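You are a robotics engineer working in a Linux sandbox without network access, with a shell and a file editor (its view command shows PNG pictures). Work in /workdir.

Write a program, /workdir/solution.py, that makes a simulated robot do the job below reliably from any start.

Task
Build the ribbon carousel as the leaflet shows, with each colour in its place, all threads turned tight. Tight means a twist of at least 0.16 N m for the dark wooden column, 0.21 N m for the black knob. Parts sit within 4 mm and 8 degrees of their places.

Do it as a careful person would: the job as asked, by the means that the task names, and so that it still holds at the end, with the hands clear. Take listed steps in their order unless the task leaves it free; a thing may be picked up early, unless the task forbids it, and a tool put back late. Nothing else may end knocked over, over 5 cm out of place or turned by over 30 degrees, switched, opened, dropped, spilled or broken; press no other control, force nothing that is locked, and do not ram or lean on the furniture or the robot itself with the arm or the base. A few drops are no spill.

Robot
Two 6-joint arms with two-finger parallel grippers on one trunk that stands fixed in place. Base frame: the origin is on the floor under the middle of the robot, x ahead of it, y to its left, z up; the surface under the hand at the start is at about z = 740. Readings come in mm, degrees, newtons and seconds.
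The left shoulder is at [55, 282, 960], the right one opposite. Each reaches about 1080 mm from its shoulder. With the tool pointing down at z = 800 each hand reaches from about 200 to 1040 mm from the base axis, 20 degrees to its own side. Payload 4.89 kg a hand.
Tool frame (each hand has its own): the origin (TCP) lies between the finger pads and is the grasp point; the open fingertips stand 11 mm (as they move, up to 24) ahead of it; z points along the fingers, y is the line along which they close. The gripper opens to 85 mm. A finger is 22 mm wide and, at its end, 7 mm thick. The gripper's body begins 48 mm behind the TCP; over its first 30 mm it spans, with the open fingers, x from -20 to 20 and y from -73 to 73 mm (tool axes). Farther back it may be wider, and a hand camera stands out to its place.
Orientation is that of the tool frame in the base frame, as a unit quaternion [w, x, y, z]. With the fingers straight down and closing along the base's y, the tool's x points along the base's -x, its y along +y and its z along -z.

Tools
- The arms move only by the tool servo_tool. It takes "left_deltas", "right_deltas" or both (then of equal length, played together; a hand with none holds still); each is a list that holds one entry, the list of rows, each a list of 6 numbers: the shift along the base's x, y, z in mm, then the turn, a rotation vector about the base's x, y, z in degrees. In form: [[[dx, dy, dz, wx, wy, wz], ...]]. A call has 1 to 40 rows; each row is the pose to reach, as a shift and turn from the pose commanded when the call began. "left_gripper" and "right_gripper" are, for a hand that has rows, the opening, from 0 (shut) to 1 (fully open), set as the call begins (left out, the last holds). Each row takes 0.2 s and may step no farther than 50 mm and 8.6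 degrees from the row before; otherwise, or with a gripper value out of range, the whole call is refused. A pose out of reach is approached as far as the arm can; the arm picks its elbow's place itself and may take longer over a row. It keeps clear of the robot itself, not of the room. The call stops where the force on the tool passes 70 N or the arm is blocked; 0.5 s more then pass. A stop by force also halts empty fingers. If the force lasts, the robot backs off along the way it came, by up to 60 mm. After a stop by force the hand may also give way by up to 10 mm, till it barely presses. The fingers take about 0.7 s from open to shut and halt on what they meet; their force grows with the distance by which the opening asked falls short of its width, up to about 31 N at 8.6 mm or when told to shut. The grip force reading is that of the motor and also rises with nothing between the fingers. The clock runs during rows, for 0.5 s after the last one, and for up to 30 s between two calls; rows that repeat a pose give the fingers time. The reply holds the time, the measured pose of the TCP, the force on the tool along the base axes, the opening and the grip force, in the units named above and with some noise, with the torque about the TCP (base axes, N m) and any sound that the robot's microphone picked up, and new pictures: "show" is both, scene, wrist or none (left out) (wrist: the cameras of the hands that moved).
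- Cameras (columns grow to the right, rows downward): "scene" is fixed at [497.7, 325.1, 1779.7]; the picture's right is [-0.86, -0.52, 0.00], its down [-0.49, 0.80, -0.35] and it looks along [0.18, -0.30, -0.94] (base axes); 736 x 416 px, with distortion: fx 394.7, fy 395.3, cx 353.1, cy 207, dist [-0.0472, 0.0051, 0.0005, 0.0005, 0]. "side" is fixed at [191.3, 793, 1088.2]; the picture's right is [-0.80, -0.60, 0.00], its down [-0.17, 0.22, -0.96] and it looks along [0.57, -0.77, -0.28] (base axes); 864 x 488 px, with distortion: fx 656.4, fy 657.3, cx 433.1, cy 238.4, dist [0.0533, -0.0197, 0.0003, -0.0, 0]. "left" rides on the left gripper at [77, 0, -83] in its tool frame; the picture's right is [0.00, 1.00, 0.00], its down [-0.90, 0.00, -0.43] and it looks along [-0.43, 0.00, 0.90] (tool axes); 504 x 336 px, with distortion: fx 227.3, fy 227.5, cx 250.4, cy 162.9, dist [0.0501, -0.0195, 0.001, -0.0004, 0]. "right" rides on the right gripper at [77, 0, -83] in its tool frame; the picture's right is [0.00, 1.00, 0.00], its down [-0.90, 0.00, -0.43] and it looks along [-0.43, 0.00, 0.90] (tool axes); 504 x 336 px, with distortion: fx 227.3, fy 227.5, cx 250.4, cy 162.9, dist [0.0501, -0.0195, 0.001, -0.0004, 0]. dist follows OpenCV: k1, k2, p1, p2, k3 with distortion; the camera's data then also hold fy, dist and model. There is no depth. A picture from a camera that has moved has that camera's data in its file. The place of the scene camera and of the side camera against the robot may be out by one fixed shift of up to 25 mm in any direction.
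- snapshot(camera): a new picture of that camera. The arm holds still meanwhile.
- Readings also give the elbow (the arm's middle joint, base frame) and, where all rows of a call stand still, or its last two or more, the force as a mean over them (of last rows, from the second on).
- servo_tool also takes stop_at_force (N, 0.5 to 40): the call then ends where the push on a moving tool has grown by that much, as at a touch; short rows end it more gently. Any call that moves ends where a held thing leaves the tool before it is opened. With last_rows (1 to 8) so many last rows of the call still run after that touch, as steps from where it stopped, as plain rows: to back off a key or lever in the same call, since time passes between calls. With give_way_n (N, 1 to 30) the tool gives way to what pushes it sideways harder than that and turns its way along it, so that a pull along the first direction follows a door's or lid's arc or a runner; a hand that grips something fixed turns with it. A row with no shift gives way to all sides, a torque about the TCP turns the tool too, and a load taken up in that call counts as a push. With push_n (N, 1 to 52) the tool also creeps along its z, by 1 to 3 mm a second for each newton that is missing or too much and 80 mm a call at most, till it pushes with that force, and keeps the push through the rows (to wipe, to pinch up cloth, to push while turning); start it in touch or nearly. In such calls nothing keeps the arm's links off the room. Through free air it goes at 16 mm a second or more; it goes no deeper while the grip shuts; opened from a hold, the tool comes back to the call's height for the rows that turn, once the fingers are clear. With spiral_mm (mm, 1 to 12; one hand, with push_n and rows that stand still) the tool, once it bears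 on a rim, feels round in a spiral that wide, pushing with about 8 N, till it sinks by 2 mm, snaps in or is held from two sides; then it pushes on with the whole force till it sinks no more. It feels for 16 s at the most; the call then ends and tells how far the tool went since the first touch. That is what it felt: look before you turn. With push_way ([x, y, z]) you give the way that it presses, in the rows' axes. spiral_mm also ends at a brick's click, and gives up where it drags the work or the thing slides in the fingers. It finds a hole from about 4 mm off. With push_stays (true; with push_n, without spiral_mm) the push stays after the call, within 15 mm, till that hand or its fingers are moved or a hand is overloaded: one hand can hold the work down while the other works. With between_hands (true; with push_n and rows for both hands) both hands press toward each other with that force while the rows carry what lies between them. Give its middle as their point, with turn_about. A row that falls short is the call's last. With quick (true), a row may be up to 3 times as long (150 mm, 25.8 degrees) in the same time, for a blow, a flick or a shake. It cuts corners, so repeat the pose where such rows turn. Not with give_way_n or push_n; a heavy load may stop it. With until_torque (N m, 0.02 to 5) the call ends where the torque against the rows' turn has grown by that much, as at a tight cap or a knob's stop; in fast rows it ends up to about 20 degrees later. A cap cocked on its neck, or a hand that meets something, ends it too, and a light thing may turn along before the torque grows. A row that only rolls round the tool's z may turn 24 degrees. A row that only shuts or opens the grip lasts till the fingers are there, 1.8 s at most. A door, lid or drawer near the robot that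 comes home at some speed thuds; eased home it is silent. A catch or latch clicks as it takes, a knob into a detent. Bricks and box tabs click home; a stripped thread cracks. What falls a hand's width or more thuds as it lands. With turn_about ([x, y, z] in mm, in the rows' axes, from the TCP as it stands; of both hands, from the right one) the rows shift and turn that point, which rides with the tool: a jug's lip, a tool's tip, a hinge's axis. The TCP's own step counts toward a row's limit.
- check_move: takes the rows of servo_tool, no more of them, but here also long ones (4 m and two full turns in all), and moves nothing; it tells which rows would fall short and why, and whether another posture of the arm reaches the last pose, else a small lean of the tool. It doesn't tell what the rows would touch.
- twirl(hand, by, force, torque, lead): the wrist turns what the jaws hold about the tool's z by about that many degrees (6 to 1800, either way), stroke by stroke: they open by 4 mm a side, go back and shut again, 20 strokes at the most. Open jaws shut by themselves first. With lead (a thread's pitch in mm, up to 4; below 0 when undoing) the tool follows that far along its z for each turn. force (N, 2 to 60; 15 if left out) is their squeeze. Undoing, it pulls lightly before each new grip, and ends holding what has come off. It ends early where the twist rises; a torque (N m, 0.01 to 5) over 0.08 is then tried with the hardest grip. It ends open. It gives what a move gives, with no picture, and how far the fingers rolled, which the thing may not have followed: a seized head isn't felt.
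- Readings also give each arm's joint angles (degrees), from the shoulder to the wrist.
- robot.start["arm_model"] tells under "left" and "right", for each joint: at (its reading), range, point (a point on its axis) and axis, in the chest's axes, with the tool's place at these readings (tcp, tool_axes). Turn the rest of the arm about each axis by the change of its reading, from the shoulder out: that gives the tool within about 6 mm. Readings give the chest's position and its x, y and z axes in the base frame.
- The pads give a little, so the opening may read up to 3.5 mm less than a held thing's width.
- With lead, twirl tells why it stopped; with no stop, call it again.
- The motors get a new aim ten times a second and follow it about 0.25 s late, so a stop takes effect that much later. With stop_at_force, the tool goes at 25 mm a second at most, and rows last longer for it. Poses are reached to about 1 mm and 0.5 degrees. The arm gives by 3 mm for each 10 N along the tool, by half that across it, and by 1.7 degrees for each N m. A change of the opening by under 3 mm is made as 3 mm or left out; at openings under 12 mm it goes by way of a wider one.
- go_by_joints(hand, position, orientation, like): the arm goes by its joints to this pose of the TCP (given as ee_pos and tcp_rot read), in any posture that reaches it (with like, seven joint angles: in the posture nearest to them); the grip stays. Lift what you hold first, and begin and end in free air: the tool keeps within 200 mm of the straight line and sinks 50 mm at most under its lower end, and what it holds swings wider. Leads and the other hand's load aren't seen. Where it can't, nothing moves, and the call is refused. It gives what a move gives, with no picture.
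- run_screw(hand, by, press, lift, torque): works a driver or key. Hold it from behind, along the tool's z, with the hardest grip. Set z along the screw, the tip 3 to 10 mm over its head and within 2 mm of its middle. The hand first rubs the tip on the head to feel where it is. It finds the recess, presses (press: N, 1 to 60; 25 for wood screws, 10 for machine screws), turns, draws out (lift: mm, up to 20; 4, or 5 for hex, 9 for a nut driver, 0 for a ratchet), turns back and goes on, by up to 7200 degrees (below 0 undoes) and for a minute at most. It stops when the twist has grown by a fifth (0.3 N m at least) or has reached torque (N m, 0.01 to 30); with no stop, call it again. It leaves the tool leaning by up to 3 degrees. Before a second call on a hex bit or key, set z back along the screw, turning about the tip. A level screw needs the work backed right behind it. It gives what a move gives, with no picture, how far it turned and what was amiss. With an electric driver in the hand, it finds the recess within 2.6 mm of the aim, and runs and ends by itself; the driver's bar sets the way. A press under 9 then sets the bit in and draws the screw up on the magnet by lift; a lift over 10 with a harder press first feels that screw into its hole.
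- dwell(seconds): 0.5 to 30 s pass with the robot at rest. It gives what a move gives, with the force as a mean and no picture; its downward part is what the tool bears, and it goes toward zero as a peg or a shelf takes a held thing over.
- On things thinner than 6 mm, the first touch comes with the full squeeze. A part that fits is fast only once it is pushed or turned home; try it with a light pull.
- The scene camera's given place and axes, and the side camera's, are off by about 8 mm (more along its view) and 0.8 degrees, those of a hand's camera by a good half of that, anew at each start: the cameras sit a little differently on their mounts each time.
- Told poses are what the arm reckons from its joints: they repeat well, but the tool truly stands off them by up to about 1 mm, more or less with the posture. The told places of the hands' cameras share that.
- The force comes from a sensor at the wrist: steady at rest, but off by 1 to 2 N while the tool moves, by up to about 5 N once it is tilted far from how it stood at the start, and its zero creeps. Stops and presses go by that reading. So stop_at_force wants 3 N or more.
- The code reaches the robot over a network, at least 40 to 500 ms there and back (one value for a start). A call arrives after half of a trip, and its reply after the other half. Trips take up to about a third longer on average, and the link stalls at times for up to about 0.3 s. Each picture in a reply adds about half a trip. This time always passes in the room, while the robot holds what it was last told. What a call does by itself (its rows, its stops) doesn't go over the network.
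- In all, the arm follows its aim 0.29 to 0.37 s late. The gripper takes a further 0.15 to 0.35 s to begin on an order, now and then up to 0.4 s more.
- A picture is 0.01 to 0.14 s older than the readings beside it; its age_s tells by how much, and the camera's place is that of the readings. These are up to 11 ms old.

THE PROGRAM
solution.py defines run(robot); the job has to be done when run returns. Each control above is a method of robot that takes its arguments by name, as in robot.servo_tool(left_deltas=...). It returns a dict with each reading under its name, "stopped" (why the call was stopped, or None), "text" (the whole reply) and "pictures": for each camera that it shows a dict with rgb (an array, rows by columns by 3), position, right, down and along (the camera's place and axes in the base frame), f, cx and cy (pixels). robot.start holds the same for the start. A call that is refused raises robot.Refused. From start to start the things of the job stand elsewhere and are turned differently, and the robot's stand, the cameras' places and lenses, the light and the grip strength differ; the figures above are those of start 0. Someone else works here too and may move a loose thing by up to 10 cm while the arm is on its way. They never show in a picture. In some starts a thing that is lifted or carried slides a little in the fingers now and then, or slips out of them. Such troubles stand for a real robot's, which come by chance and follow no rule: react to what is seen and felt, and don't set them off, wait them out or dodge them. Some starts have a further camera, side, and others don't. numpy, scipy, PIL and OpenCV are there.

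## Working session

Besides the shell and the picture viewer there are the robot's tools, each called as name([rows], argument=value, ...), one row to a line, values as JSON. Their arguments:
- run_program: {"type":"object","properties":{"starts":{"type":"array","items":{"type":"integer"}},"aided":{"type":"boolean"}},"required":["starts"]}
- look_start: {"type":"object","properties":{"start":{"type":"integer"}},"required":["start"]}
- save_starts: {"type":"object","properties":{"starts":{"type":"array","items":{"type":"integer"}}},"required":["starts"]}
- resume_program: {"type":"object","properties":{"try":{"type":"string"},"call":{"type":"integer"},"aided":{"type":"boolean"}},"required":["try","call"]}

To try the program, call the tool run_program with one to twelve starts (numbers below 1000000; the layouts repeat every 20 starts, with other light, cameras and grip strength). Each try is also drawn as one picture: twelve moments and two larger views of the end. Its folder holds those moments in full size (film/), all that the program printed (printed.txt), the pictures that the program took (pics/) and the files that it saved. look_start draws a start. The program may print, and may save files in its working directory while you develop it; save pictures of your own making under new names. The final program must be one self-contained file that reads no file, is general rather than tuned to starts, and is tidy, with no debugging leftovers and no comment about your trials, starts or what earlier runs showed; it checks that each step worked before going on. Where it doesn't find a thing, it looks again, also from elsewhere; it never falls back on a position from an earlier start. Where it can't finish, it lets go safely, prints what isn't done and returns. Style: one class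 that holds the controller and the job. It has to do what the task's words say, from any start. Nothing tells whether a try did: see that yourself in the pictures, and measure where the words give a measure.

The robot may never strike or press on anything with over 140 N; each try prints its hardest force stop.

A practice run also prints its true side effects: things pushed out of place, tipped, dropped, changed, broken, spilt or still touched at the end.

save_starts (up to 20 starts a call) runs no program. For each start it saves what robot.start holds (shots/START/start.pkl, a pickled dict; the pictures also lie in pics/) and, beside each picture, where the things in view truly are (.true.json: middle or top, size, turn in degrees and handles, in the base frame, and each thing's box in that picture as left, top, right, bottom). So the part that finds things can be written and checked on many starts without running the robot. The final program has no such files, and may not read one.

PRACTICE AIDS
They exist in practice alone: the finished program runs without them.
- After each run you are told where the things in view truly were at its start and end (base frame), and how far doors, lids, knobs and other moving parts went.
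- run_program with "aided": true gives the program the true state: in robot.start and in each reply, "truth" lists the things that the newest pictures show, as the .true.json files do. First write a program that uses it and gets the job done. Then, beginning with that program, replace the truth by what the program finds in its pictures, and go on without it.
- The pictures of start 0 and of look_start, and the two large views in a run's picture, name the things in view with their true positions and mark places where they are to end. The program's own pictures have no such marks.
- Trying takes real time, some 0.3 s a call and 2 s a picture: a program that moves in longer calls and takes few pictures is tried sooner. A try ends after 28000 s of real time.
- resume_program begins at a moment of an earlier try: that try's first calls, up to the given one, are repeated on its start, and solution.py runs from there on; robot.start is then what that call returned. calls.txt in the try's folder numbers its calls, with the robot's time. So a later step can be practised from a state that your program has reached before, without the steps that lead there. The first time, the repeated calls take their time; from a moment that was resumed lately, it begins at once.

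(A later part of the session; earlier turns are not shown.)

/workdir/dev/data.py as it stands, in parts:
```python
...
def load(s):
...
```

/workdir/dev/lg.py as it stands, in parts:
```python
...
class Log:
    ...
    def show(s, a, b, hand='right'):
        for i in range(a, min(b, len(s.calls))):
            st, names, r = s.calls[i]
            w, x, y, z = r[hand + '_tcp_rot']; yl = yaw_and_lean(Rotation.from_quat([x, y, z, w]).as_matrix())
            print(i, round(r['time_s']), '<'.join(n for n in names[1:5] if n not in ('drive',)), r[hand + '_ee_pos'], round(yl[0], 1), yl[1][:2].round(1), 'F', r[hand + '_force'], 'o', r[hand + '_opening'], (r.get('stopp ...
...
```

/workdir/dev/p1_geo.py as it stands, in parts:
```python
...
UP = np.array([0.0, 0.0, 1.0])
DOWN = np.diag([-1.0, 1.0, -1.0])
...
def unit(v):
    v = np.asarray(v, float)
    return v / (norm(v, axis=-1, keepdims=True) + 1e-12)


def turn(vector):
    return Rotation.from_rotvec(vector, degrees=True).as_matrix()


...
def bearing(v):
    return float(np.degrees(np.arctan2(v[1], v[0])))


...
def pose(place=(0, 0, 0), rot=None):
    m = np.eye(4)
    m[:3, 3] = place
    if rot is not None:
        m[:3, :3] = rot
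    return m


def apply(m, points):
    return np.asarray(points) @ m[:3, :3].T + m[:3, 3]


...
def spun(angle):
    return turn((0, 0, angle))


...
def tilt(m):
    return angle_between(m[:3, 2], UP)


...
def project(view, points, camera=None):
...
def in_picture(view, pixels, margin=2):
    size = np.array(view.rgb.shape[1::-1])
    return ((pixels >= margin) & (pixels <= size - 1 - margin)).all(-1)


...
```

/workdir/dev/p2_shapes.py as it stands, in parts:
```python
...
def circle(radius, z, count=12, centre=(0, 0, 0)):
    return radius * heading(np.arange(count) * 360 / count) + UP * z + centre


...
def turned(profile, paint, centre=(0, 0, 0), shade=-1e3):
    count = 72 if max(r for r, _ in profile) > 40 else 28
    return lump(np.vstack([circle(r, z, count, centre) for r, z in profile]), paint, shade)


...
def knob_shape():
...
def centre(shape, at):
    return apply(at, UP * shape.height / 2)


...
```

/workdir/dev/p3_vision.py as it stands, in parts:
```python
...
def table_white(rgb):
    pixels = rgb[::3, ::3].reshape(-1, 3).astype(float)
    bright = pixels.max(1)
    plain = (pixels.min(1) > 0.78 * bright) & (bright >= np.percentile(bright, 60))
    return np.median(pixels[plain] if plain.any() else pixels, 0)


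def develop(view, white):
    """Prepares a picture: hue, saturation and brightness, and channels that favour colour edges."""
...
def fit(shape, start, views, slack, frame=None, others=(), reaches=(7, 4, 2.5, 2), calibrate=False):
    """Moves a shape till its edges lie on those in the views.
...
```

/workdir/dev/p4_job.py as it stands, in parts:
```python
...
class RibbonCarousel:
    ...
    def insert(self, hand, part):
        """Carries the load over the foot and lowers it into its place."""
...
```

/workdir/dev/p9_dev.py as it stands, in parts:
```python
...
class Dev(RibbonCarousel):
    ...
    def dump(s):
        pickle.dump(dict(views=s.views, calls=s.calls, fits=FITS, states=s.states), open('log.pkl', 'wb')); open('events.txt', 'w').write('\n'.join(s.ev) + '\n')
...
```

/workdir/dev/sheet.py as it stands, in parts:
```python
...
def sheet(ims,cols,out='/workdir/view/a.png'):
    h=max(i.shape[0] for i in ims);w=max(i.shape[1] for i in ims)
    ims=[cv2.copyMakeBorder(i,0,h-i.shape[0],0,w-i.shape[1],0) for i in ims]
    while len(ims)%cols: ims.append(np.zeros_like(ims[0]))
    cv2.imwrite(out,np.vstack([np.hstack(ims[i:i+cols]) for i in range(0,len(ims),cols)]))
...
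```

View /workdir/view/a.png

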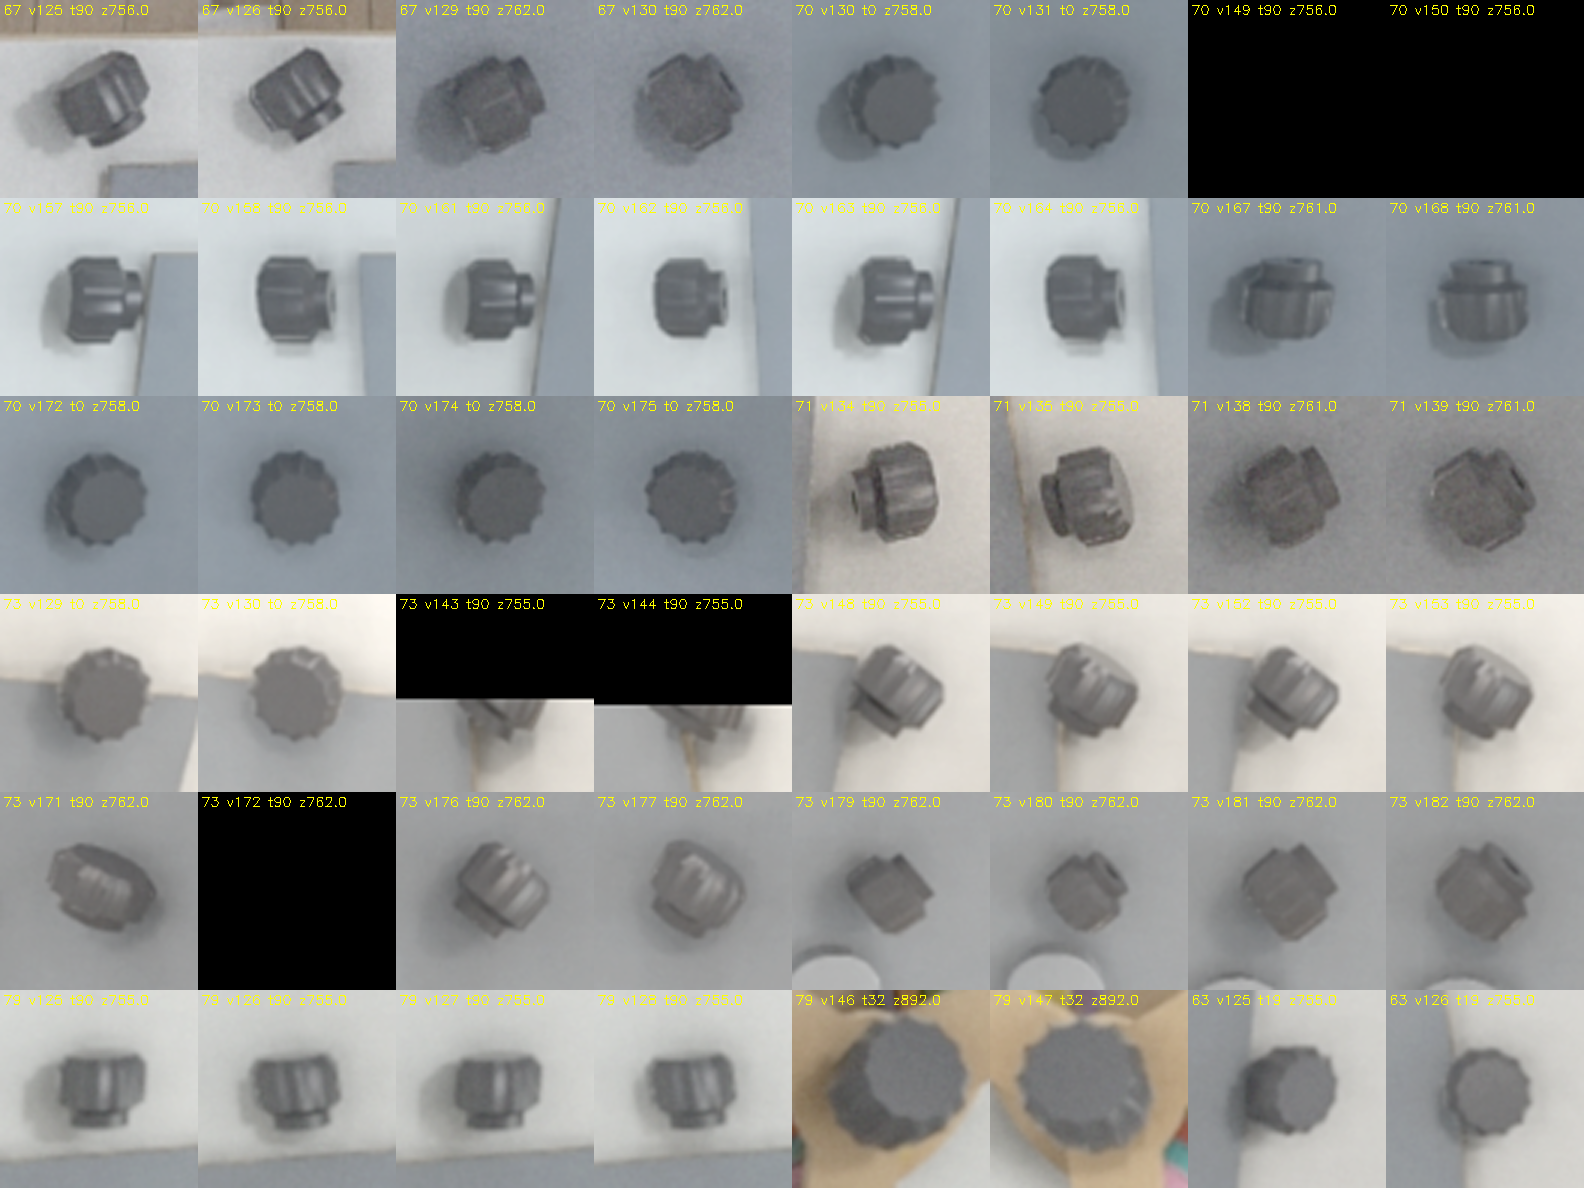

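```bash
cd /workdir/dev && cat > k3.py <<'E'
# builds a knob dataset: groups of views with truth
from lg import *
G=[]
for s in (60,63,66,67,68,69,70,71,73,75,76,79):
    L=Log(f'014_start{s}')
    for no,e in enumerate(L.views):
        fr=e['v']['fr']
        t=[t for t in e['truth'] if t['name']=='black knob']
        if not t: continue
        if e['stage']=='black knob' or (e['stage']=='' and e['hand']=='right' and no<3):
            G.append(dict(s=s,no=no,fr=fr,v=e['v'],white=e['white'],t=t[0],held=e['held'] if e['load']=='black knob' else None,seat=e['seat'],poses=e['poses']))
pickle.dump(G,open('/workdir/dev/knob.pkl','wb')); print(len(G))
import collections; print(collections.Counter(g['fr'] for g in G))
E
python k3.py; cat > k4.py <<'E'
from lg import *
G=pickle.load(open('/workdir/dev/knob.pkl','rb'))
def V(g):
    v=Record(**g['v']); develop(v,g['white'] if g['white'] is not None else table_white(v.rgb)); return v
def mk(hub,body):
    sh=knob_shape(); sh.lumps=[turned(hub,'black'),turned(body,'black')]; return sh
def pairs():
    for a,b in zip(G,G[1:]):
        if a['fr']==b['fr']=='locate' and a['s']==b['s'] and b['no']==a['no']+1 and a['v']['tool'][1,3]<b['v']['tool'][1,3]-60 and a['t']['centre']==b['t']['centre']:
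            vs=[V(a),V(b)]
            if all(in_picture(v,project(v,np.array(a['t']['centre'])),40) for v in vs): yield a,vs
def truth_starts(t):
    c=np.array(t['centre'],float)
    if t['tilt']<10: return [pose(c-12.5*UP)]
    rots=[spun(a)@turn((0,t['tilt'],0)) for a in range(0,360,30)]
    return [pose(c-12.5*r[:,2],r) for r in rots]
if __name__=='__main__':
    sh=mk([(11,0),(11,6)],[(13.5,6),(15.6,9),(15.6,21),(13.3,25)])
    out=[]
    for a,vs in pairs():
        best=max((fit(sh,st,vs,(3,3,3,4,4,10*(a['t']['tilt']>10)),pose(centre(sh,st))) for st in truth_starts(a['t'])),key=lambda f:f.support)
        print(a['s'],a['no'],a['t']['tilt'],a['t']['yaw'],'%.2f'%best.support,centre(sh,best.pose)-a['t']['centre'],'tilt %.0f bearing %.0f'%(tilt(best.pose),bearing(best.pose[:3,2])))
        out.append((a['s'],a['no'],best.pose))
    pickle.dump(out,open('knobposes.pkl','wb'))
E
time python k4.py
```

```text
244
Counter({'locate': 60, 'take': 45, 'confirm': 38, 'look_at_foot': 22, 'peg_tip': 22, 'insert': 22, 'lower': 18, 'overview': 12, 'stand_up': 5})
60 132 0 91.0 0.93 [-0.03 -0.75 -0.88] tilt 1 bearing 170
63 125 19 -165.0 0.80 [ 0.97 -0.32 -1.36] tilt 17 bearing 120
66 126 0 177.0 0.75 [ 0.08  0.12 -0.16] tilt 1 bearing 175
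67 125 90 -59.0 0.87 [-0.16  0.87  0.43] tilt 91 bearing -148
67 129 90 30.0 0.73 [-0.06  0.47  1.41] tilt 90 bearing -60
68 143 0 26.0 0.75 [-0.63 -0.89 -1.44] tilt 1 bearing 136
69 129 0 155.0 0.80 [ 0.23 -0.06 -1.05] tilt 1 bearing 137
70 130 0 97.0 0.76 [ 0.2  -1.01 -0.85] tilt 1 bearing 167
70 157 90 -1.0 0.77 [ 0.88 -0.4  -0.94] tilt 88 bearing -91
70 161 90 0.0 0.79 [ 0.48 -0.69 -0.44] tilt 89 bearing -91
70 163 90 0.0 0.80 [ 0.9  -0.86 -0.66] tilt 89 bearing -90
70 167 90 89.0 0.77 [-0.3  -0.51  0.43] tilt 89 bearing -1
70 172 0 45.0 0.88 [ 0.82 -0.77 -0.96] tilt 1 bearing -152
70 174 0 45.0 0.86 [ 0.15 -0.26 -1.06] tilt 0 bearing 120
71 134 90 -167.0 0.80 [ 0.25 -0.52 -0.26] tilt 90 bearing 101
71 138 90 30.0 0.74 [-0.05  0.11 -0.22] tilt 88 bearing -60
73 129 0 144.0 0.82 [ 0.03  0.21 -0.72] tilt 1 bearing -166
73 148 90 56.0 0.82 [-0.19 -0.4   0.66] tilt 90 bearing 147
73 152 90 56.0 0.81 [-0.35 -0.41  0.71] tilt 90 bearing 147
73 176 90 54.0 0.84 [0.06 0.56 0.6 ] tilt 90 bearing 145
73 179 90 42.0 0.83 [ 0.36 -0.43 -0.72] tilt 90 bearing -50
73 181 90 42.0 0.76 [-0.23  0.22 -0.3 ] tilt 89 bearing -47
75 125 0 5.0 0.70 [ 0.49  0.16 -0.25] tilt 1 bearing 142
76 125 0 -131.0 0.70 [-0.05 -0.3  -0.15] tilt 0 bearing 84
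79 125 90 93.0 0.83 [ 0.62 -0.21  0.64] tilt 93 bearing -177
79 127 90 93.0 0.84 [ 0.38 -0.15  0.88] tilt 94 bearing -177
79 146 32 115.0 0.83 [ 0.07 -0.25 -1.43] tilt 31 bearing 160
real	0m5.363s
user	0m5.403s
sys	0m0.180s
```

```bash
cd /workdir/dev && cat > k5.py <<'E'
from k4 import *
import sys
hub,body=eval(sys.argv[1]),eval(sys.argv[2]); sh=mk(hub,body)
P={(s,no):p for s,no,p in pickle.load(open('knobposes.pkl','rb'))}
def canvas():
    im=np.full((900,600,3),255,np.uint8)
    for k in range(0,27): cv2.line(im,(0,850-30*k),(600,850-30*k),(225,)*3); cv2.putText(im,str(k),(0,850-30*k),0,.4,(0,0,0))
    for k in range(0,20): cv2.line(im,(30*k,0),(30*k,900),(225,)*3); cv2.putText(im,str(k),(30*k,890),0,.4,(0,0,0))
    for prof in (hub,body): cv2.polylines(im,[np.array([(30*r,850-30*z) for r,z in prof],int)],False,(0,0,255))
    return im
def plot(im,r,vs,col):
    for v,(pts,ways,goals,cl),miss in zip(vs,r.marks,r.misses):
        inv_=inv(r.pose); eye=apply(inv_,v.camera[:3,3]); R=(inv_@v.camera)[:3,:3]
        for p,w,c,m in zip(pts,ways,cl,miss):
            if c<0.3: continue
            d=-m*norm(p-eye)/v.focal[0]; q=p+d*unit(R@np.r_[w,0]-unit(p-eye)*((R@np.r_[w,0])@unit(p-eye)))
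            cv2.circle(im,(int(30*np.hypot(q[0],q[1])),int(850-30*q[2])),1,col,-1)
a_,b_,c_=canvas(),canvas(),canvas(); S=[[],[],[],[]]
for a,vs in pairs():
    st=P[a['s'],a['no']]; r=fit(sh,st,vs,(3,3,3,3,3,3),pose(centre(sh,st)),(),(3,2.5,2,2))
    plot(a_ if a['t']['tilt']>50 else b_,r,vs,(120,60,0)); S[int(a['t']['tilt']>50)].append(r.support)
for g in G:
    if g['held'] is not None and g['s'] in (60,63,66,67,68,69,71,75,76) and g['fr'] in('look_at_foot','stand_up'):
        v=V(g); held=g['held']; slant=g['s'] in(67,71)
        if not slant: held=pose((0,0,30),DOWN)
        r=fit(sh,v.tool@held,[v],(2,.3,2,.3,1,0),v.tool@pose(12*UP),(),(4,2.5,2,2)); plot(c_,r,[v],(0,120,0) if slant else (120,60,0)); S[2+slant].append(r.support)
        print(g['s'],(inv(v.tool)@r.pose)[:3,3].round(1),end=' ')
print([np.round(np.mean(s),3) for s in S]); sheet([a_,b_,c_],3)
E
python k5.py "[(11,0),(11,6)]" "[(13.5,6),(15.6,9),(15.6,21),(13.3,25)]"
```

```text
60 [-0.6 -0.1 31.2] 63 [-1.9 -0.  31.4] 66 [-1.1 -0.  31.4] 66 [-0.7 -0.  30.9] 67 [ 8.   0.  28.5] 67 [ 6.6  0.2 30.5] 68 [-0.9 -0.1 30.7] 69 [-0.2 -0.1 30.4] 71 [ 8.1 -0.  29.5] 71 [ 8.1 -0.1 29.3] 75 [-0.4 -0.1 30.2] 76 [-0.6 -0.1 30.8] [np.float64(0.794), np.float64(0.809), np.float64(0.711), np.float64(0.631)]
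```

View /workdir/view/a.png

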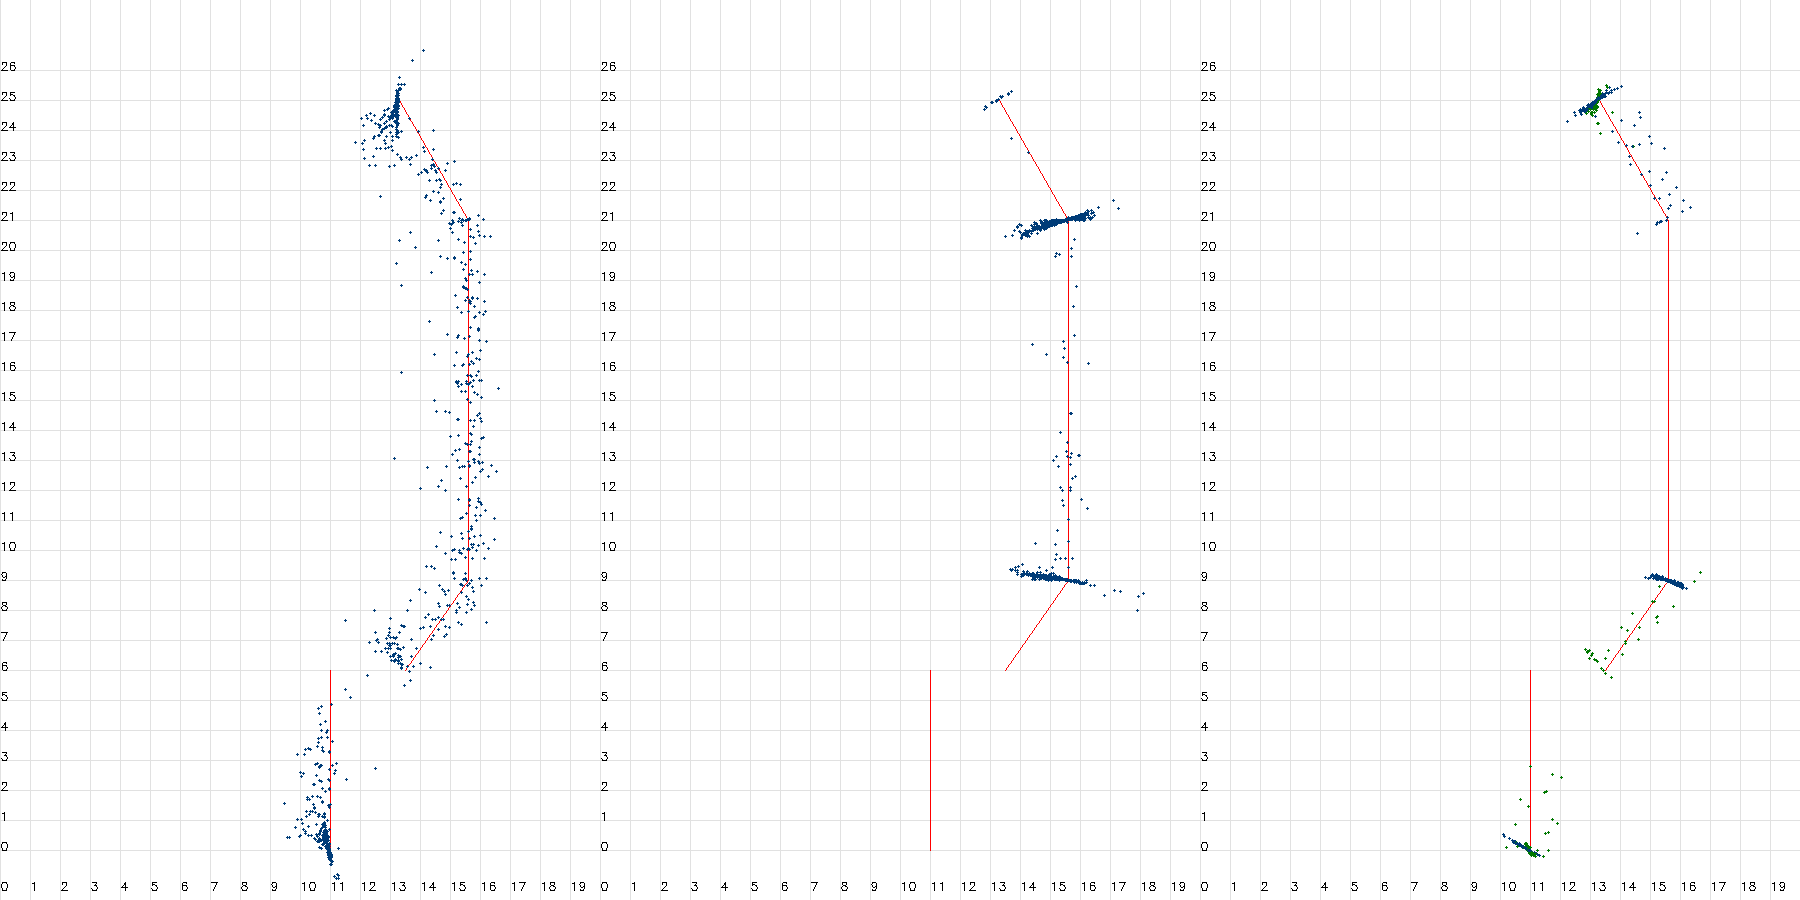

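```bash
cd /workdir/dev && python k5.py "[(10.5,0),(10.5,7)]" "[(13.4,7),(15.3,9),(15.3,21),(12.8,25)]"; python k5.py "[(10,0),(10.6,0.7),(10.6,7)]" "[(13.4,7),(15.3,9),(15.3,21),(12.8,24.8)]"
```

```text
60 [ 0.7 -0.1 29.7] 63 [-0.6 -0.  29.8] 66 [-0.1 -0.  30.1] 66 [ 0.2  0.  29.8] 67 [ 8.8  0.1 27.5] 67 [ 7.3  0.2 29.8] 68 [ 0.2 -0.1 29.2] 69 [ 1.2 -0.  28.9] 71 [ 8.9 -0.1 28.6] 71 [ 8.7 -0.2 28.8] 75 [ 0.6 -0.1 28.8] 76 [ 0.5 -0.1 29.5] [np.float64(0.83), np.float64(0.828), np.float64(0.716), np.float64(0.568)]
60 [ 1.3 -0.  29. ] 63 [-0.1  0.  29.2] 66 [ 0.4 -0.  29.5] 66 [ 0.5  0.  29.4] 67 [ 9.5  0.  26.7] 67 [ 7.7  0.2 29.4] 68 [ 0.4 -0.1 28.8] 69 [ 1.8 -0.  28.2] 71 [ 9.6 -0.1 27.8] 71 [ 9.3 -0.2 28.1] 75 [ 0.9 -0.  28.3] 76 [ 0.8 -0.2 29.1] [np.float64(0.826), np.float64(0.838), np.float64(0.727), np.float64(0.588)]
```

View /workdir/view/a.png

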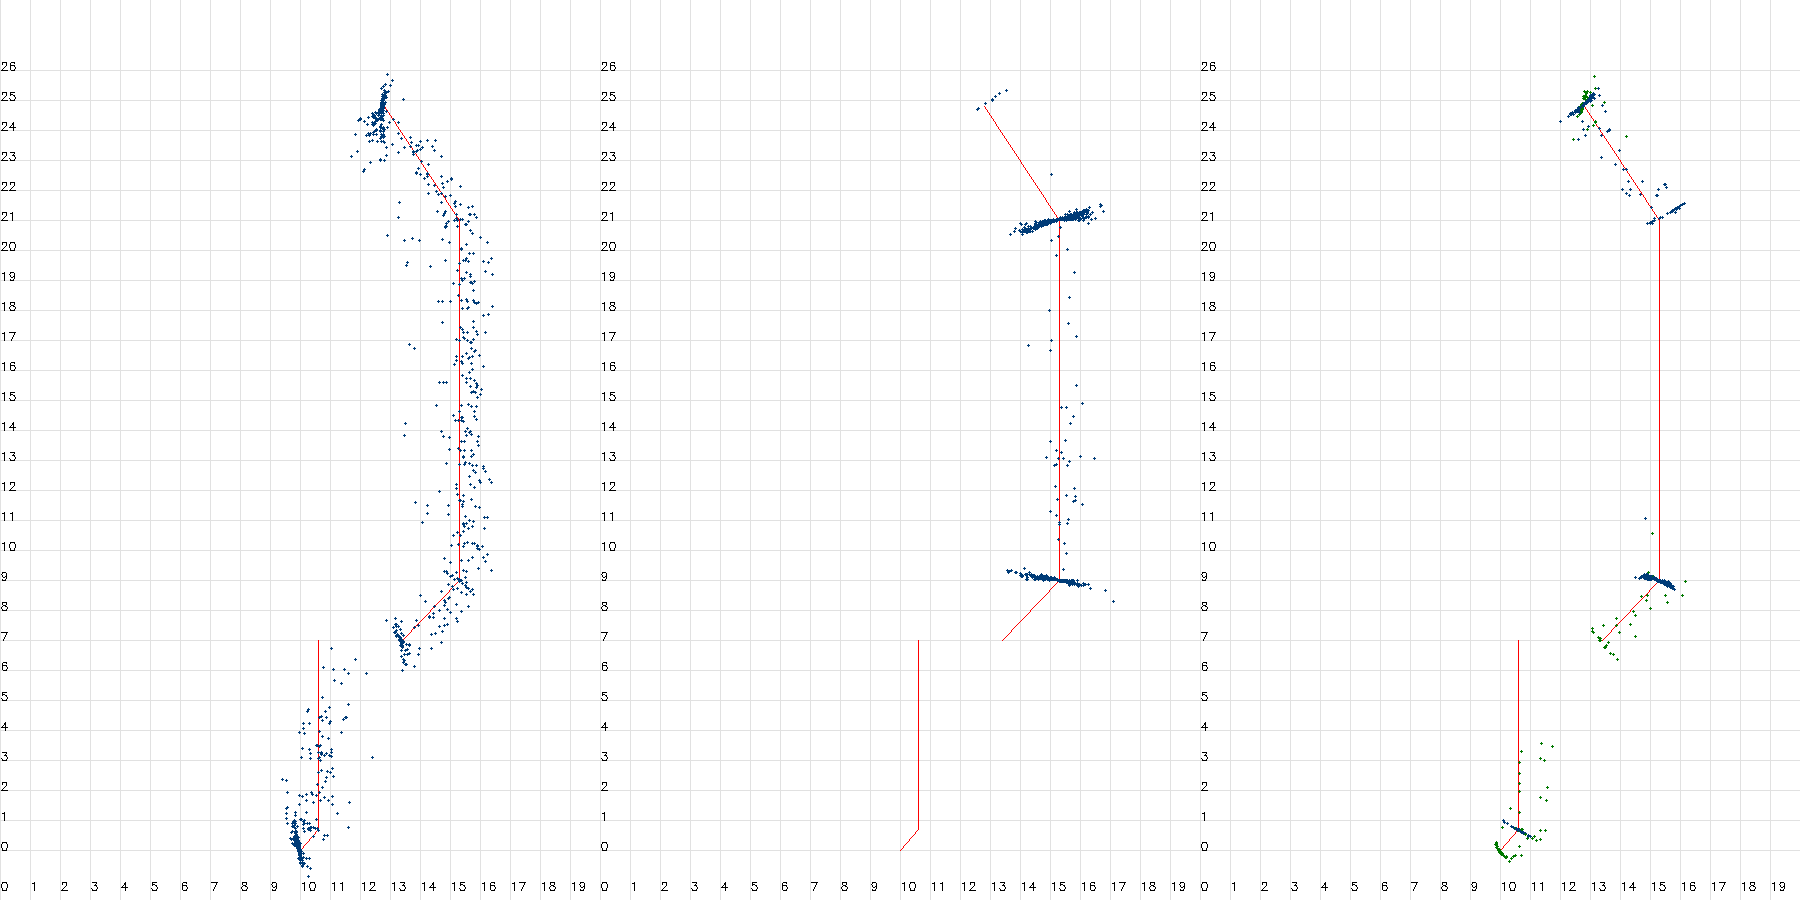

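```bash
cd /workdir/dev && python - <<'E'
from lg import *
L=Log('014_start68'); L.show(533,543)
for c in (535,536,537,538,539,540): r=L.calls[c][2]; print(c,r['right_joint angles'],r['opts']['row'],r['opts']['aim'][:3,3],r['right_wrist_torque'])
print([ (k,v) for k,v in L.calls[536][2].items() if k.startswith('right hand') or 'push' in k or 'spiral' in k])
L=Log('014_start79'); L.show(464,468); print([ (k,v) for k,v in L.calls[466][2].items() if k.startswith('right hand') or k in('stopped','right_joint angles','right_elbow')], L.calls[466][2]['opts'])
L.show(510,521)
E
```

```text
533 1051 stay<look<insert<mount [774.5, 81.1, 922.2] -2.7 [0.  0.2] F [0.1, 0.2, -0.1] o 32.0 
534 1052 go<reach<lower<insert [777.0, 81.3, 917.8] -3.1 [0.4 7. ] F [0.1, 0.2, 0.6] o 32.0 
535 1055 feel<down_to<lower<insert [776.2, 80.8, 914.2] -3.1 [0.5 7.2] F [0.3, 0.2, 1.3] o 32.0 stopped in row 8 (right hand): the force on the to
536 1068 lower<insert<mount<attempt [777.6, 82.2, 909.3] -3.0 [0.6 7.1] F [3.2, 2.9, 0.6] o 31.5 stopped in row 3 (right hand): it sank and bears a
537 1069 stay<look<lower<insert [777.6, 82.3, 909.2] -3.0 [0.5 7.1] F [3.2, 3.1, 0.4] o 31.5 
538 1071 stay<back_out<insert<mount [777.6, 82.2, 909.2] -3.0 [0.5 7.1] F [0.5, 0.5, 0.5] o 42.8 
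539 1072 go<back_out<insert<mount [778.8, 80.5, 922.6] -3.0 [0.6 6.8] F [0.1, 0.3, -0.5] o 42.8 
540 1075 go<travel<look_from<look_down [778.1, 80.4, 927.2] -3.0 [0.6 6.6] F [0.3, 0.3, 0.0] o 42.8 
541 1078 go<travel<look_from<look_down [800.0, 75.5, 952.4] -2.8 [ 3.7 -4.8] F [-0.2, 0.8, 0.0] o 84.9 
542 1079 stay<look<look_from<look_down [799.9, 75.5, 952.3] -2.8 [ 3.7 -4.8] F [-0.1, 0.8, -0.3] o 84.9 
535 [25.2, 71.4, 0.0, 8.3, 73.4, 86.5, 28.0] [-0.27 -0.09 -9.97  0.    0.    0.  ] [776.59  81.08 917.86] [-0.01, 0.03, 0.0]
536 [25.2, 71.7, 0.0, 8.5, 74.0, 86.5, 28.0] [0. 0. 0. 0. 0. 0.] [776.2  80.8 914.2] [-0.04, 0.0, 0.0]
537 [25.2, 71.7, 0.0, 8.5, 74.0, 86.6, 28.0] [0. 0. 0. 0. 0. 0.] [777.6  82.2 909.3] [-0.03, 0.02, 0.0]
538 [25.2, 71.8, 0.0, 8.4, 74.0, 86.6, 28.0] [0. 0. 0. 0. 0. 0.] [777.6   82.22 909.27] [-0.06, 0.05, 0.02]
539 [25.1, 74.3, 0.0, 1.2, 69.5, 86.6, 27.9] [ 4.94 -0.41 39.69  0.    0.    0.  ] [777.6   82.22 909.26] [-0.02, 0.03, 0.0]
540 [25.1, 74.0, 0.0, 1.2, 69.4, 86.5, 27.9] [0.   0.   5.26 0.   0.   0.  ] [778.8  80.5 922.6] [-0.03, 0.04, 0.0]
[('right hand out of reach, approached as far as the arm can', 'row 3 (row 3: joint 3 at its end (1 is at the shoulder); short by 0.0 mm and 0.0 degrees)')]
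464 894 stay<look<look_from<look_down [467.4, -261.4, 926.9] -0.2 [-0.  -0.2] F [0.7, -0.9, -0.1] o 85.2 
465 899 go<travel<take<stand_up [432.5, -357.7, 925.6] -87.0 [50.5 -2.7] F [4.9, -0.7, 2.0] o 47.1 stopped in row 19 (right hand): the arm was blocke
466 901 go<travel<take<stand_up [431.7, -346.1, 922.0] -87.0 [50.6 -2.6] F [5.0, -1.4, 2.1] o 47.1 stopped in row 2 (right hand): the arm was blocked
467 902 go<travel<look_from<look_down [431.7, -346.1, 927.0] -87.0 [50.6 -2.6] F [5.1, -1.1, 1.7] o 47.1 
[('stopped', 'stopped in row 2 (right hand): the arm was blocked; the commanded pose is now the measured one'), ('right_joint angles', [-38.0, -3.7, 0.0, 133.6, 94.9, 50.7, 36.1]), ('right_elbow', [43.1, -397.1, 1384.1])] {'row': array([  -2.39,   -8.  , -135.32,    3.85,    4.62,   -3.87]), 'aim': array([[  -0.07,    1.  ,    0.04,  432.5 ],
       [   0.64,    0.01,    0.77, -357.7 ],
       [   0.77,    0.08,   -0.64,  925.6 ],
       [   0.  ,    0.  ,    0.  ,    1.  ]])}
510 1000 go<travel<insert<mount [634.7, 46.0, 914.1] -16.5 [16.3 55.3] F [3.2, -2.6, -0.3] o 31.3 
511 1002 stay<look<insert<mount [634.4, 45.8, 914.1] -16.6 [16.4 55.4] F [3.8, -2.5, 0.2] o 31.3 
512 1003 go<reach<lower<insert [634.4, 45.8, 914.1] -16.6 [16.4 55.4] F [3.9, -2.4, -0.2] o 31.3 
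513 1005 go<reach<lower<insert [634.1, 46.0, 909.3] -16.1 [16.  55.6] F [3.9, -2.2, 0.9] o 31.3 
514 1006 feel<down_to<lower<insert [634.0, 45.8, 909.2] -16.2 [16.1 55.6] F [3.2, -2.3, 0.5] o 31.3 stopped in row 3 (right hand): the force on the to
515 1014 lower<insert<mount<attempt [631.8, 47.8, 901.1] -15.7 [15.7 56.2] F [3.8, -2.4, 0.7] o 31.3 stopped in row 3 (right hand): it sank and bears a
516 1015 stay<look<lower<insert [631.9, 47.8, 901.1] -15.5 [15.5 56.2] F [3.7, -2.3, -0.2] o 31.3 
517 1017 stay<back_out<insert<mount [631.9, 47.8, 901.1] -15.7 [15.6 56.2] F [3.7, -2.5, 0.0] o 43.1 
518 1019 go<back_out<insert<mount [632.6, 47.1, 902.5] -15.6 [15.7 56. ] F [3.5, -2.5, -0.6] o 43.1 
519 1020 go<travel<look_from<look_down [631.6, 46.0, 914.3] -15.8 [15.8 55.9] F [4.1, -2.5, -0.3] o 43.1 
520 1022 go<travel<look_from<look_down [657.3, 40.8, 949.8] -15.6 [ 0.2 -0. ] F [0.8, -1.4, -0.2] o 85.2 
```

```bash
cd /workdir && ls runs/014_start79 runs/014_start79/film | head -40; ls shots | head -30 | tr '\n' ' '; python - <<'E'
import json,glob
for s in range(20):
    T={}
    for f in glob.glob(f'/workdir/shots/{s}/pics/*.true.json'):
        d=json.load(open(f)); d=d if isinstance(d,list) else d.get('things',d)
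        for t in d: T[t['name']]=t
    print(s,[(n,t.get('centre',t.get('top')),t.get('size'),t.get('yaw')) for n,t in T.items() if not any(k in n for k in('spool','spindle','knob','column','cover','foot'))])
E
```

```text
runs/014_start79:
calls.txt
events.txt
film
film.png
log.pkl
pics
printed.txt
solution.py

runs/014_start79/film:
00_0s.png
01_50s.png
02_107s.png
03_172s.png
04_247s.png
05_341s.png
06_471s.png
07_652s.png
08_847s.png
09_1046s.png
10_1223s.png
11_1381s.png
0 1 10 11 12 13 14 15 16 17 18 19 2 3 4 5 6 7 8 9 0 []
1 [('carousel parts board', [713.0, -290.0, 751.0], [250.0, 330.0, 22.0], -91.0)]
2 [('carousel parts board', [668.0, -269.0, 751.0], [250.0, 330.0, 22.0], -94.0)]
3 []
4 [('carousel parts board', [709.0, -253.0, 751.0], [250.0, 330.0, 22.0], -91.0)]
5 [('carousel parts board', [649.0, -205.0, 751.0], [250.0, 330.0, 22.0], -84.0)]
6 [('carousel parts board', [757.0, -358.0, 751.0], [250.0, 330.0, 22.0], -101.0)]
7 [('carousel parts board', [650.0, -311.0, 751.0], [250.0, 330.0, 22.0], -88.0)]
8 []
9 []
10 [('carousel parts board', [655.0, -315.0, 751.0], [250.0, 330.0, 22.0], -90.0)]
11 []
12 [('carousel parts board', [644.0, -211.0, 751.0], [250.0, 330.0, 22.0], -91.0)]
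13 []
14 []
15 [('carousel parts board', [605.0, -215.0, 751.0], [250.0, 330.0, 22.0], -90.0)]
16 []
17 []
18 []
19 []
```

```bash
cd /workdir/dev && python - <<'E'
from lg import *
for s in (60,63,66,67,68,69,70,71,73,75,76,79):
    L=Log(f'014_start{s}'); T={}
    for c in L.calls:
        for t in c[2].get('truth',[]): T.setdefault(t['name'],t)
    print(s,[(n,t.get('centre',t.get('top')),t.get('size'),t.get('yaw')) for n,t in T.items() if not any(k in n for k in('spool','spindle','knob','column','cover','foot','board','leaflet'))])
E
```

```text
60 [('closet door', [577.0, -666.0, 1056.0], None, None)]
63 [('closet door', [527.0, -666.0, 1056.0], None, None)]
66 []
67 [('closet door', [527.0, -716.0, 1056.0], None, None)]
68 [('closet door', [627.0, -616.0, 1056.0], None, None)]
69 [('closet door', [477.0, -616.0, 1056.0], None, None)]
70 [('closet door', [527.0, -716.0, 1056.0], None, None)]
71 [('closet door', [577.0, -616.0, 1056.0], None, None)]
73 [('closet door', [577.0, -616.0, 1056.0], None, None)]
75 [('closet door', [477.0, -616.0, 1056.0], None, None)]
76 [('closet door', [627.0, -716.0, 1056.0], None, None)]
79 [('closet door', [477.0, -666.0, 1056.0], None, None)]
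```

View /workdir/runs/014_start79/film.png

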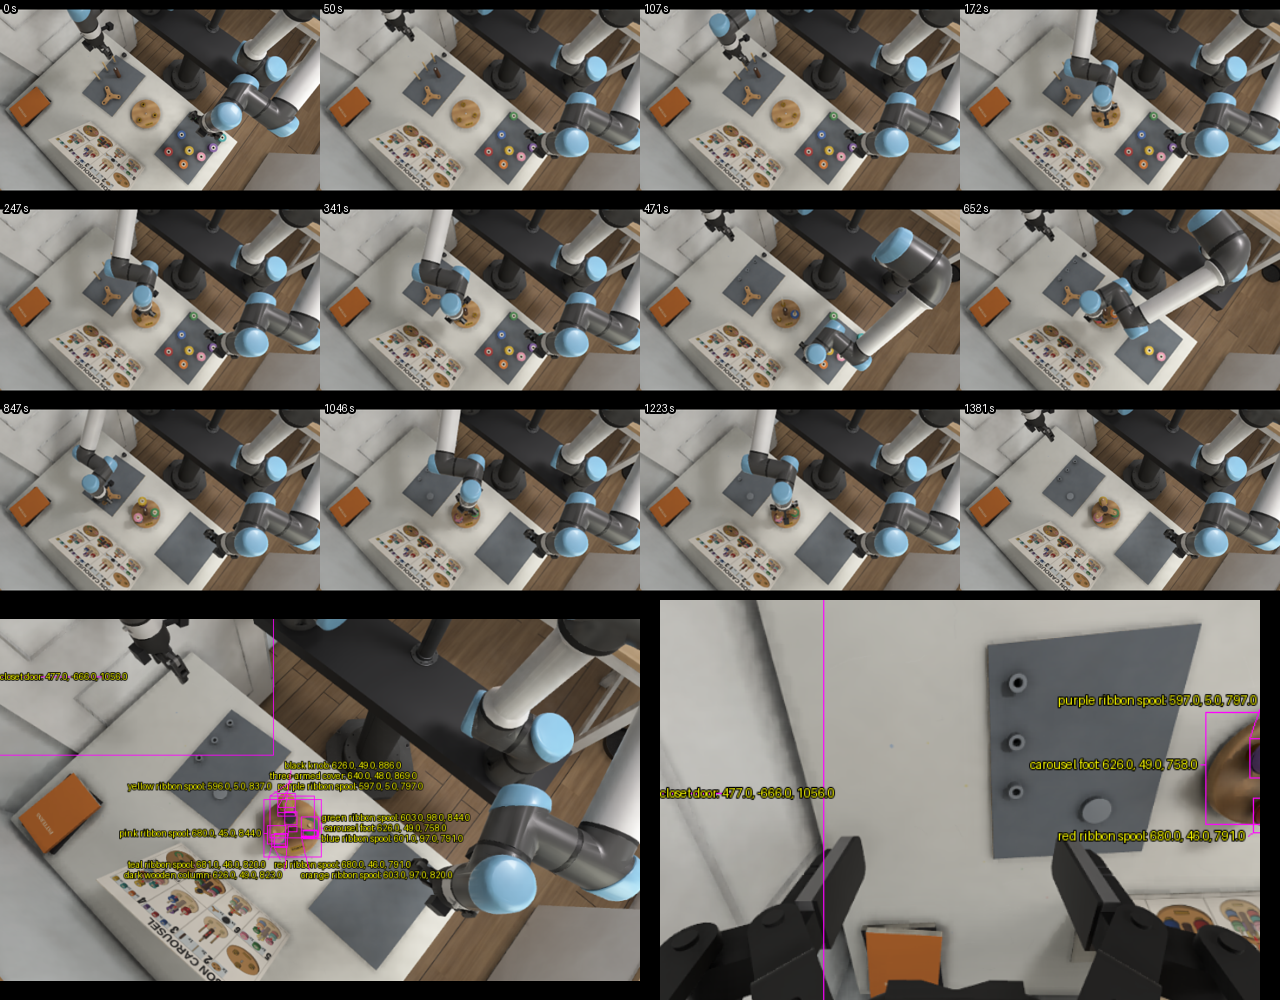

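```bash
cd /workdir/dev && cat > w1.py <<'E'
from lg import *
import sys
def joints(r,hand):
    q=np.radians(r[hand+'_joint angles']); side=1 if hand=='left' else -1
    el=np.array(r[hand+'_elbow']); out=np.array([np.cos(q[0]),np.sin(q[0]),0]); a=q[1]+q[3]
    return el, el+392.2*(np.sin(a)*out+np.cos(a)*UP)
if __name__=='__main__':
  for s in (60,63,66,67,68,69,70,71,73,75,76,79):
    L=Log(f'014_start{s}'); door=None
    for c in L.calls:
        for t in c[2].get('truth',[]):
            if t['name']=='closet door': door=t['centre'][1] if 'centre' in t else t['top'][1]
    ys=np.array([joints(c[2],'right')[1][1] for c in L.calls]); i=ys.argmin(); yl=np.array([joints(c[2],'left')[1][1] for c in L.calls])
    print(s,'door',door,'min y %.0f'%ys[i],'gap',door and round(ys[i]-door),L.calls[i][0],L.calls[i][1][1:5],L.calls[i][2]['right_ee_pos'],'left max %.0f'%yl.max(), L.calls[yl.argmax()][2]['left_ee_pos'])
E
python w1.py; python - <<'E'
import sys; sys.path.insert(0,'/workdir/dev')
import json,glob
for s in range(20):
    T={}
    for f in glob.glob(f'/workdir/shots/{s}/pics/*.true.json'):
        d=json.load(open(f)); d=d if isinstance(d,list) else d.get('things',d)
        for t in d: T[t['name']]=t
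    P=[(t['centre'][1],t['centre'][0],n) for n,t in T.items() if any(k in n for k in('spool','spindle','knob','column','cover'))]
    print(s,min(P),max(P))
E
```

```text
60 door -666.0 min y -546 gap 120 black knob ['go', 'travel', 'look_from', 'look_down'] [610.6, -453.3, 926.3] left max 458 [710.1, 68.6, 999.9]
63 door -666.0 min y -515 gap 151 back spindle ['go', 'travel', 'look_from', 'look_down'] [716.6, -409.1, 947.5] left max 494 [595.8, 74.4, 1000.1]
66 door None min y -600 gap None left spindle ['go', 'travel', 'look_from', 'look_down'] [800.4, -507.9, 947.0] left max 490 [576.5, 124.4, 932.2]
67 door -716.0 min y -635 gap 81 black knob ['go', 'travel', 'take', 'stand_up'] [619.0, -368.0, 924.6] left max 463 [667.5, -92.3, 928.6]
68 door -616.0 min y -502 gap 114  ['go', 'travel', 'park', 'use'] [560.3, -400.9, 1040.1] left max 515 [519.9, 40.3, 1064.7]
69 door -616.0 min y -502 gap 114 green spool ['go', 'travel', 'look_from', 'look_down'] [560.0, -399.9, 1040.6] left max 520 [494.6, 53.0, 929.2]
70 door -716.0 min y -557 gap 159 back spindle ['go', 'travel', 'look_from', 'look_down'] [717.0, -461.1, 947.7] left max 480 [536.7, 137.0, 926.2]
71 door -616.0 min y -544 gap 72 black knob ['go', 'travel', 'take', 'stand_up'] [669.8, -268.0, 795.1] left max 470 [635.7, 48.4, 939.1]
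73 door -616.0 min y -501 gap 115 blue spool ['go', 'travel', 'park', 'use'] [559.6, -400.3, 1039.6] left max 470 [656.8, 94.8, 1000.2]
75 door -616.0 min y -502 gap 114 black knob ['go', 'travel', 'park', 'attempt'] [559.8, -400.5, 1039.9] left max 501 [566.2, 49.6, 935.4]
76 door -716.0 min y -547 gap 169 back spindle ['go', 'travel', 'look_from', 'look_down'] [697.3, -448.7, 947.2] left max 460 [573.8, 204.0, 953.6]
79 door -666.0 min y -592 gap 74 black knob ['go', 'travel', 'take', 'stand_up'] [432.5, -357.7, 925.6] left max 487 [598.6, 3.8, 950.0]
0 (-398.0, 578.0, 'black knob') (467.0, 665.0, 'yellow ribbon spool')
1 (-381.0, 741.0, 'wooden spindle') (401.0, 657.0, 'pink ribbon spool')
2 (-361.0, 692.0, 'wooden spindle') (462.0, 629.0, 'pink ribbon spool')
3 (-355.0, 685.0, 'wooden spindle') (468.0, 625.0, 'pink ribbon spool')
4 (-344.0, 737.0, 'wooden spindle') (481.0, 574.0, 'teal ribbon spool')
5 (-291.0, 688.0, 'wooden spindle') (500.0, 766.0, 'yellow ribbon spool')
6 (-452.0, 769.0, 'wooden spindle') (397.0, 683.0, 'teal ribbon spool')
7 (-451.0, 464.0, 'black knob') (414.0, 662.0, 'pink ribbon spool')
8 (-302.0, 853.0, 'black knob') (508.0, 735.0, 'pink ribbon spool')
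9 (-283.0, 653.0, 'wooden spindle') (521.0, 710.0, 'yellow ribbon spool')
10 (-405.0, 685.0, 'wooden spindle') (452.0, 717.0, 'purple ribbon spool')
11 (-305.0, 735.0, 'wooden spindle') (532.0, 654.0, 'green ribbon spool')
12 (-302.0, 672.0, 'wooden spindle') (533.0, 544.0, 'teal ribbon spool')
13 (-285.0, 732.0, 'wooden spindle') (536.0, 626.0, 'teal ribbon spool')
14 (-283.0, 689.0, 'wooden spindle') (548.0, 719.0, 'teal ribbon spool')
15 (-305.0, 635.0, 'wooden spindle') (507.0, 715.0, 'yellow ribbon spool')
16 (-380.0, 814.0, 'wooden spindle') (404.0, 827.0, 'yellow ribbon spool')
17 (-335.0, 697.0, 'wooden spindle') (461.0, 567.0, 'teal ribbon spool')
18 (-343.0, 489.0, 'black knob') (527.0, 625.0, 'pink ribbon spool')
19 (-316.0, 434.0, 'black knob') (472.0, 444.0, 'teal ribbon spool')
```

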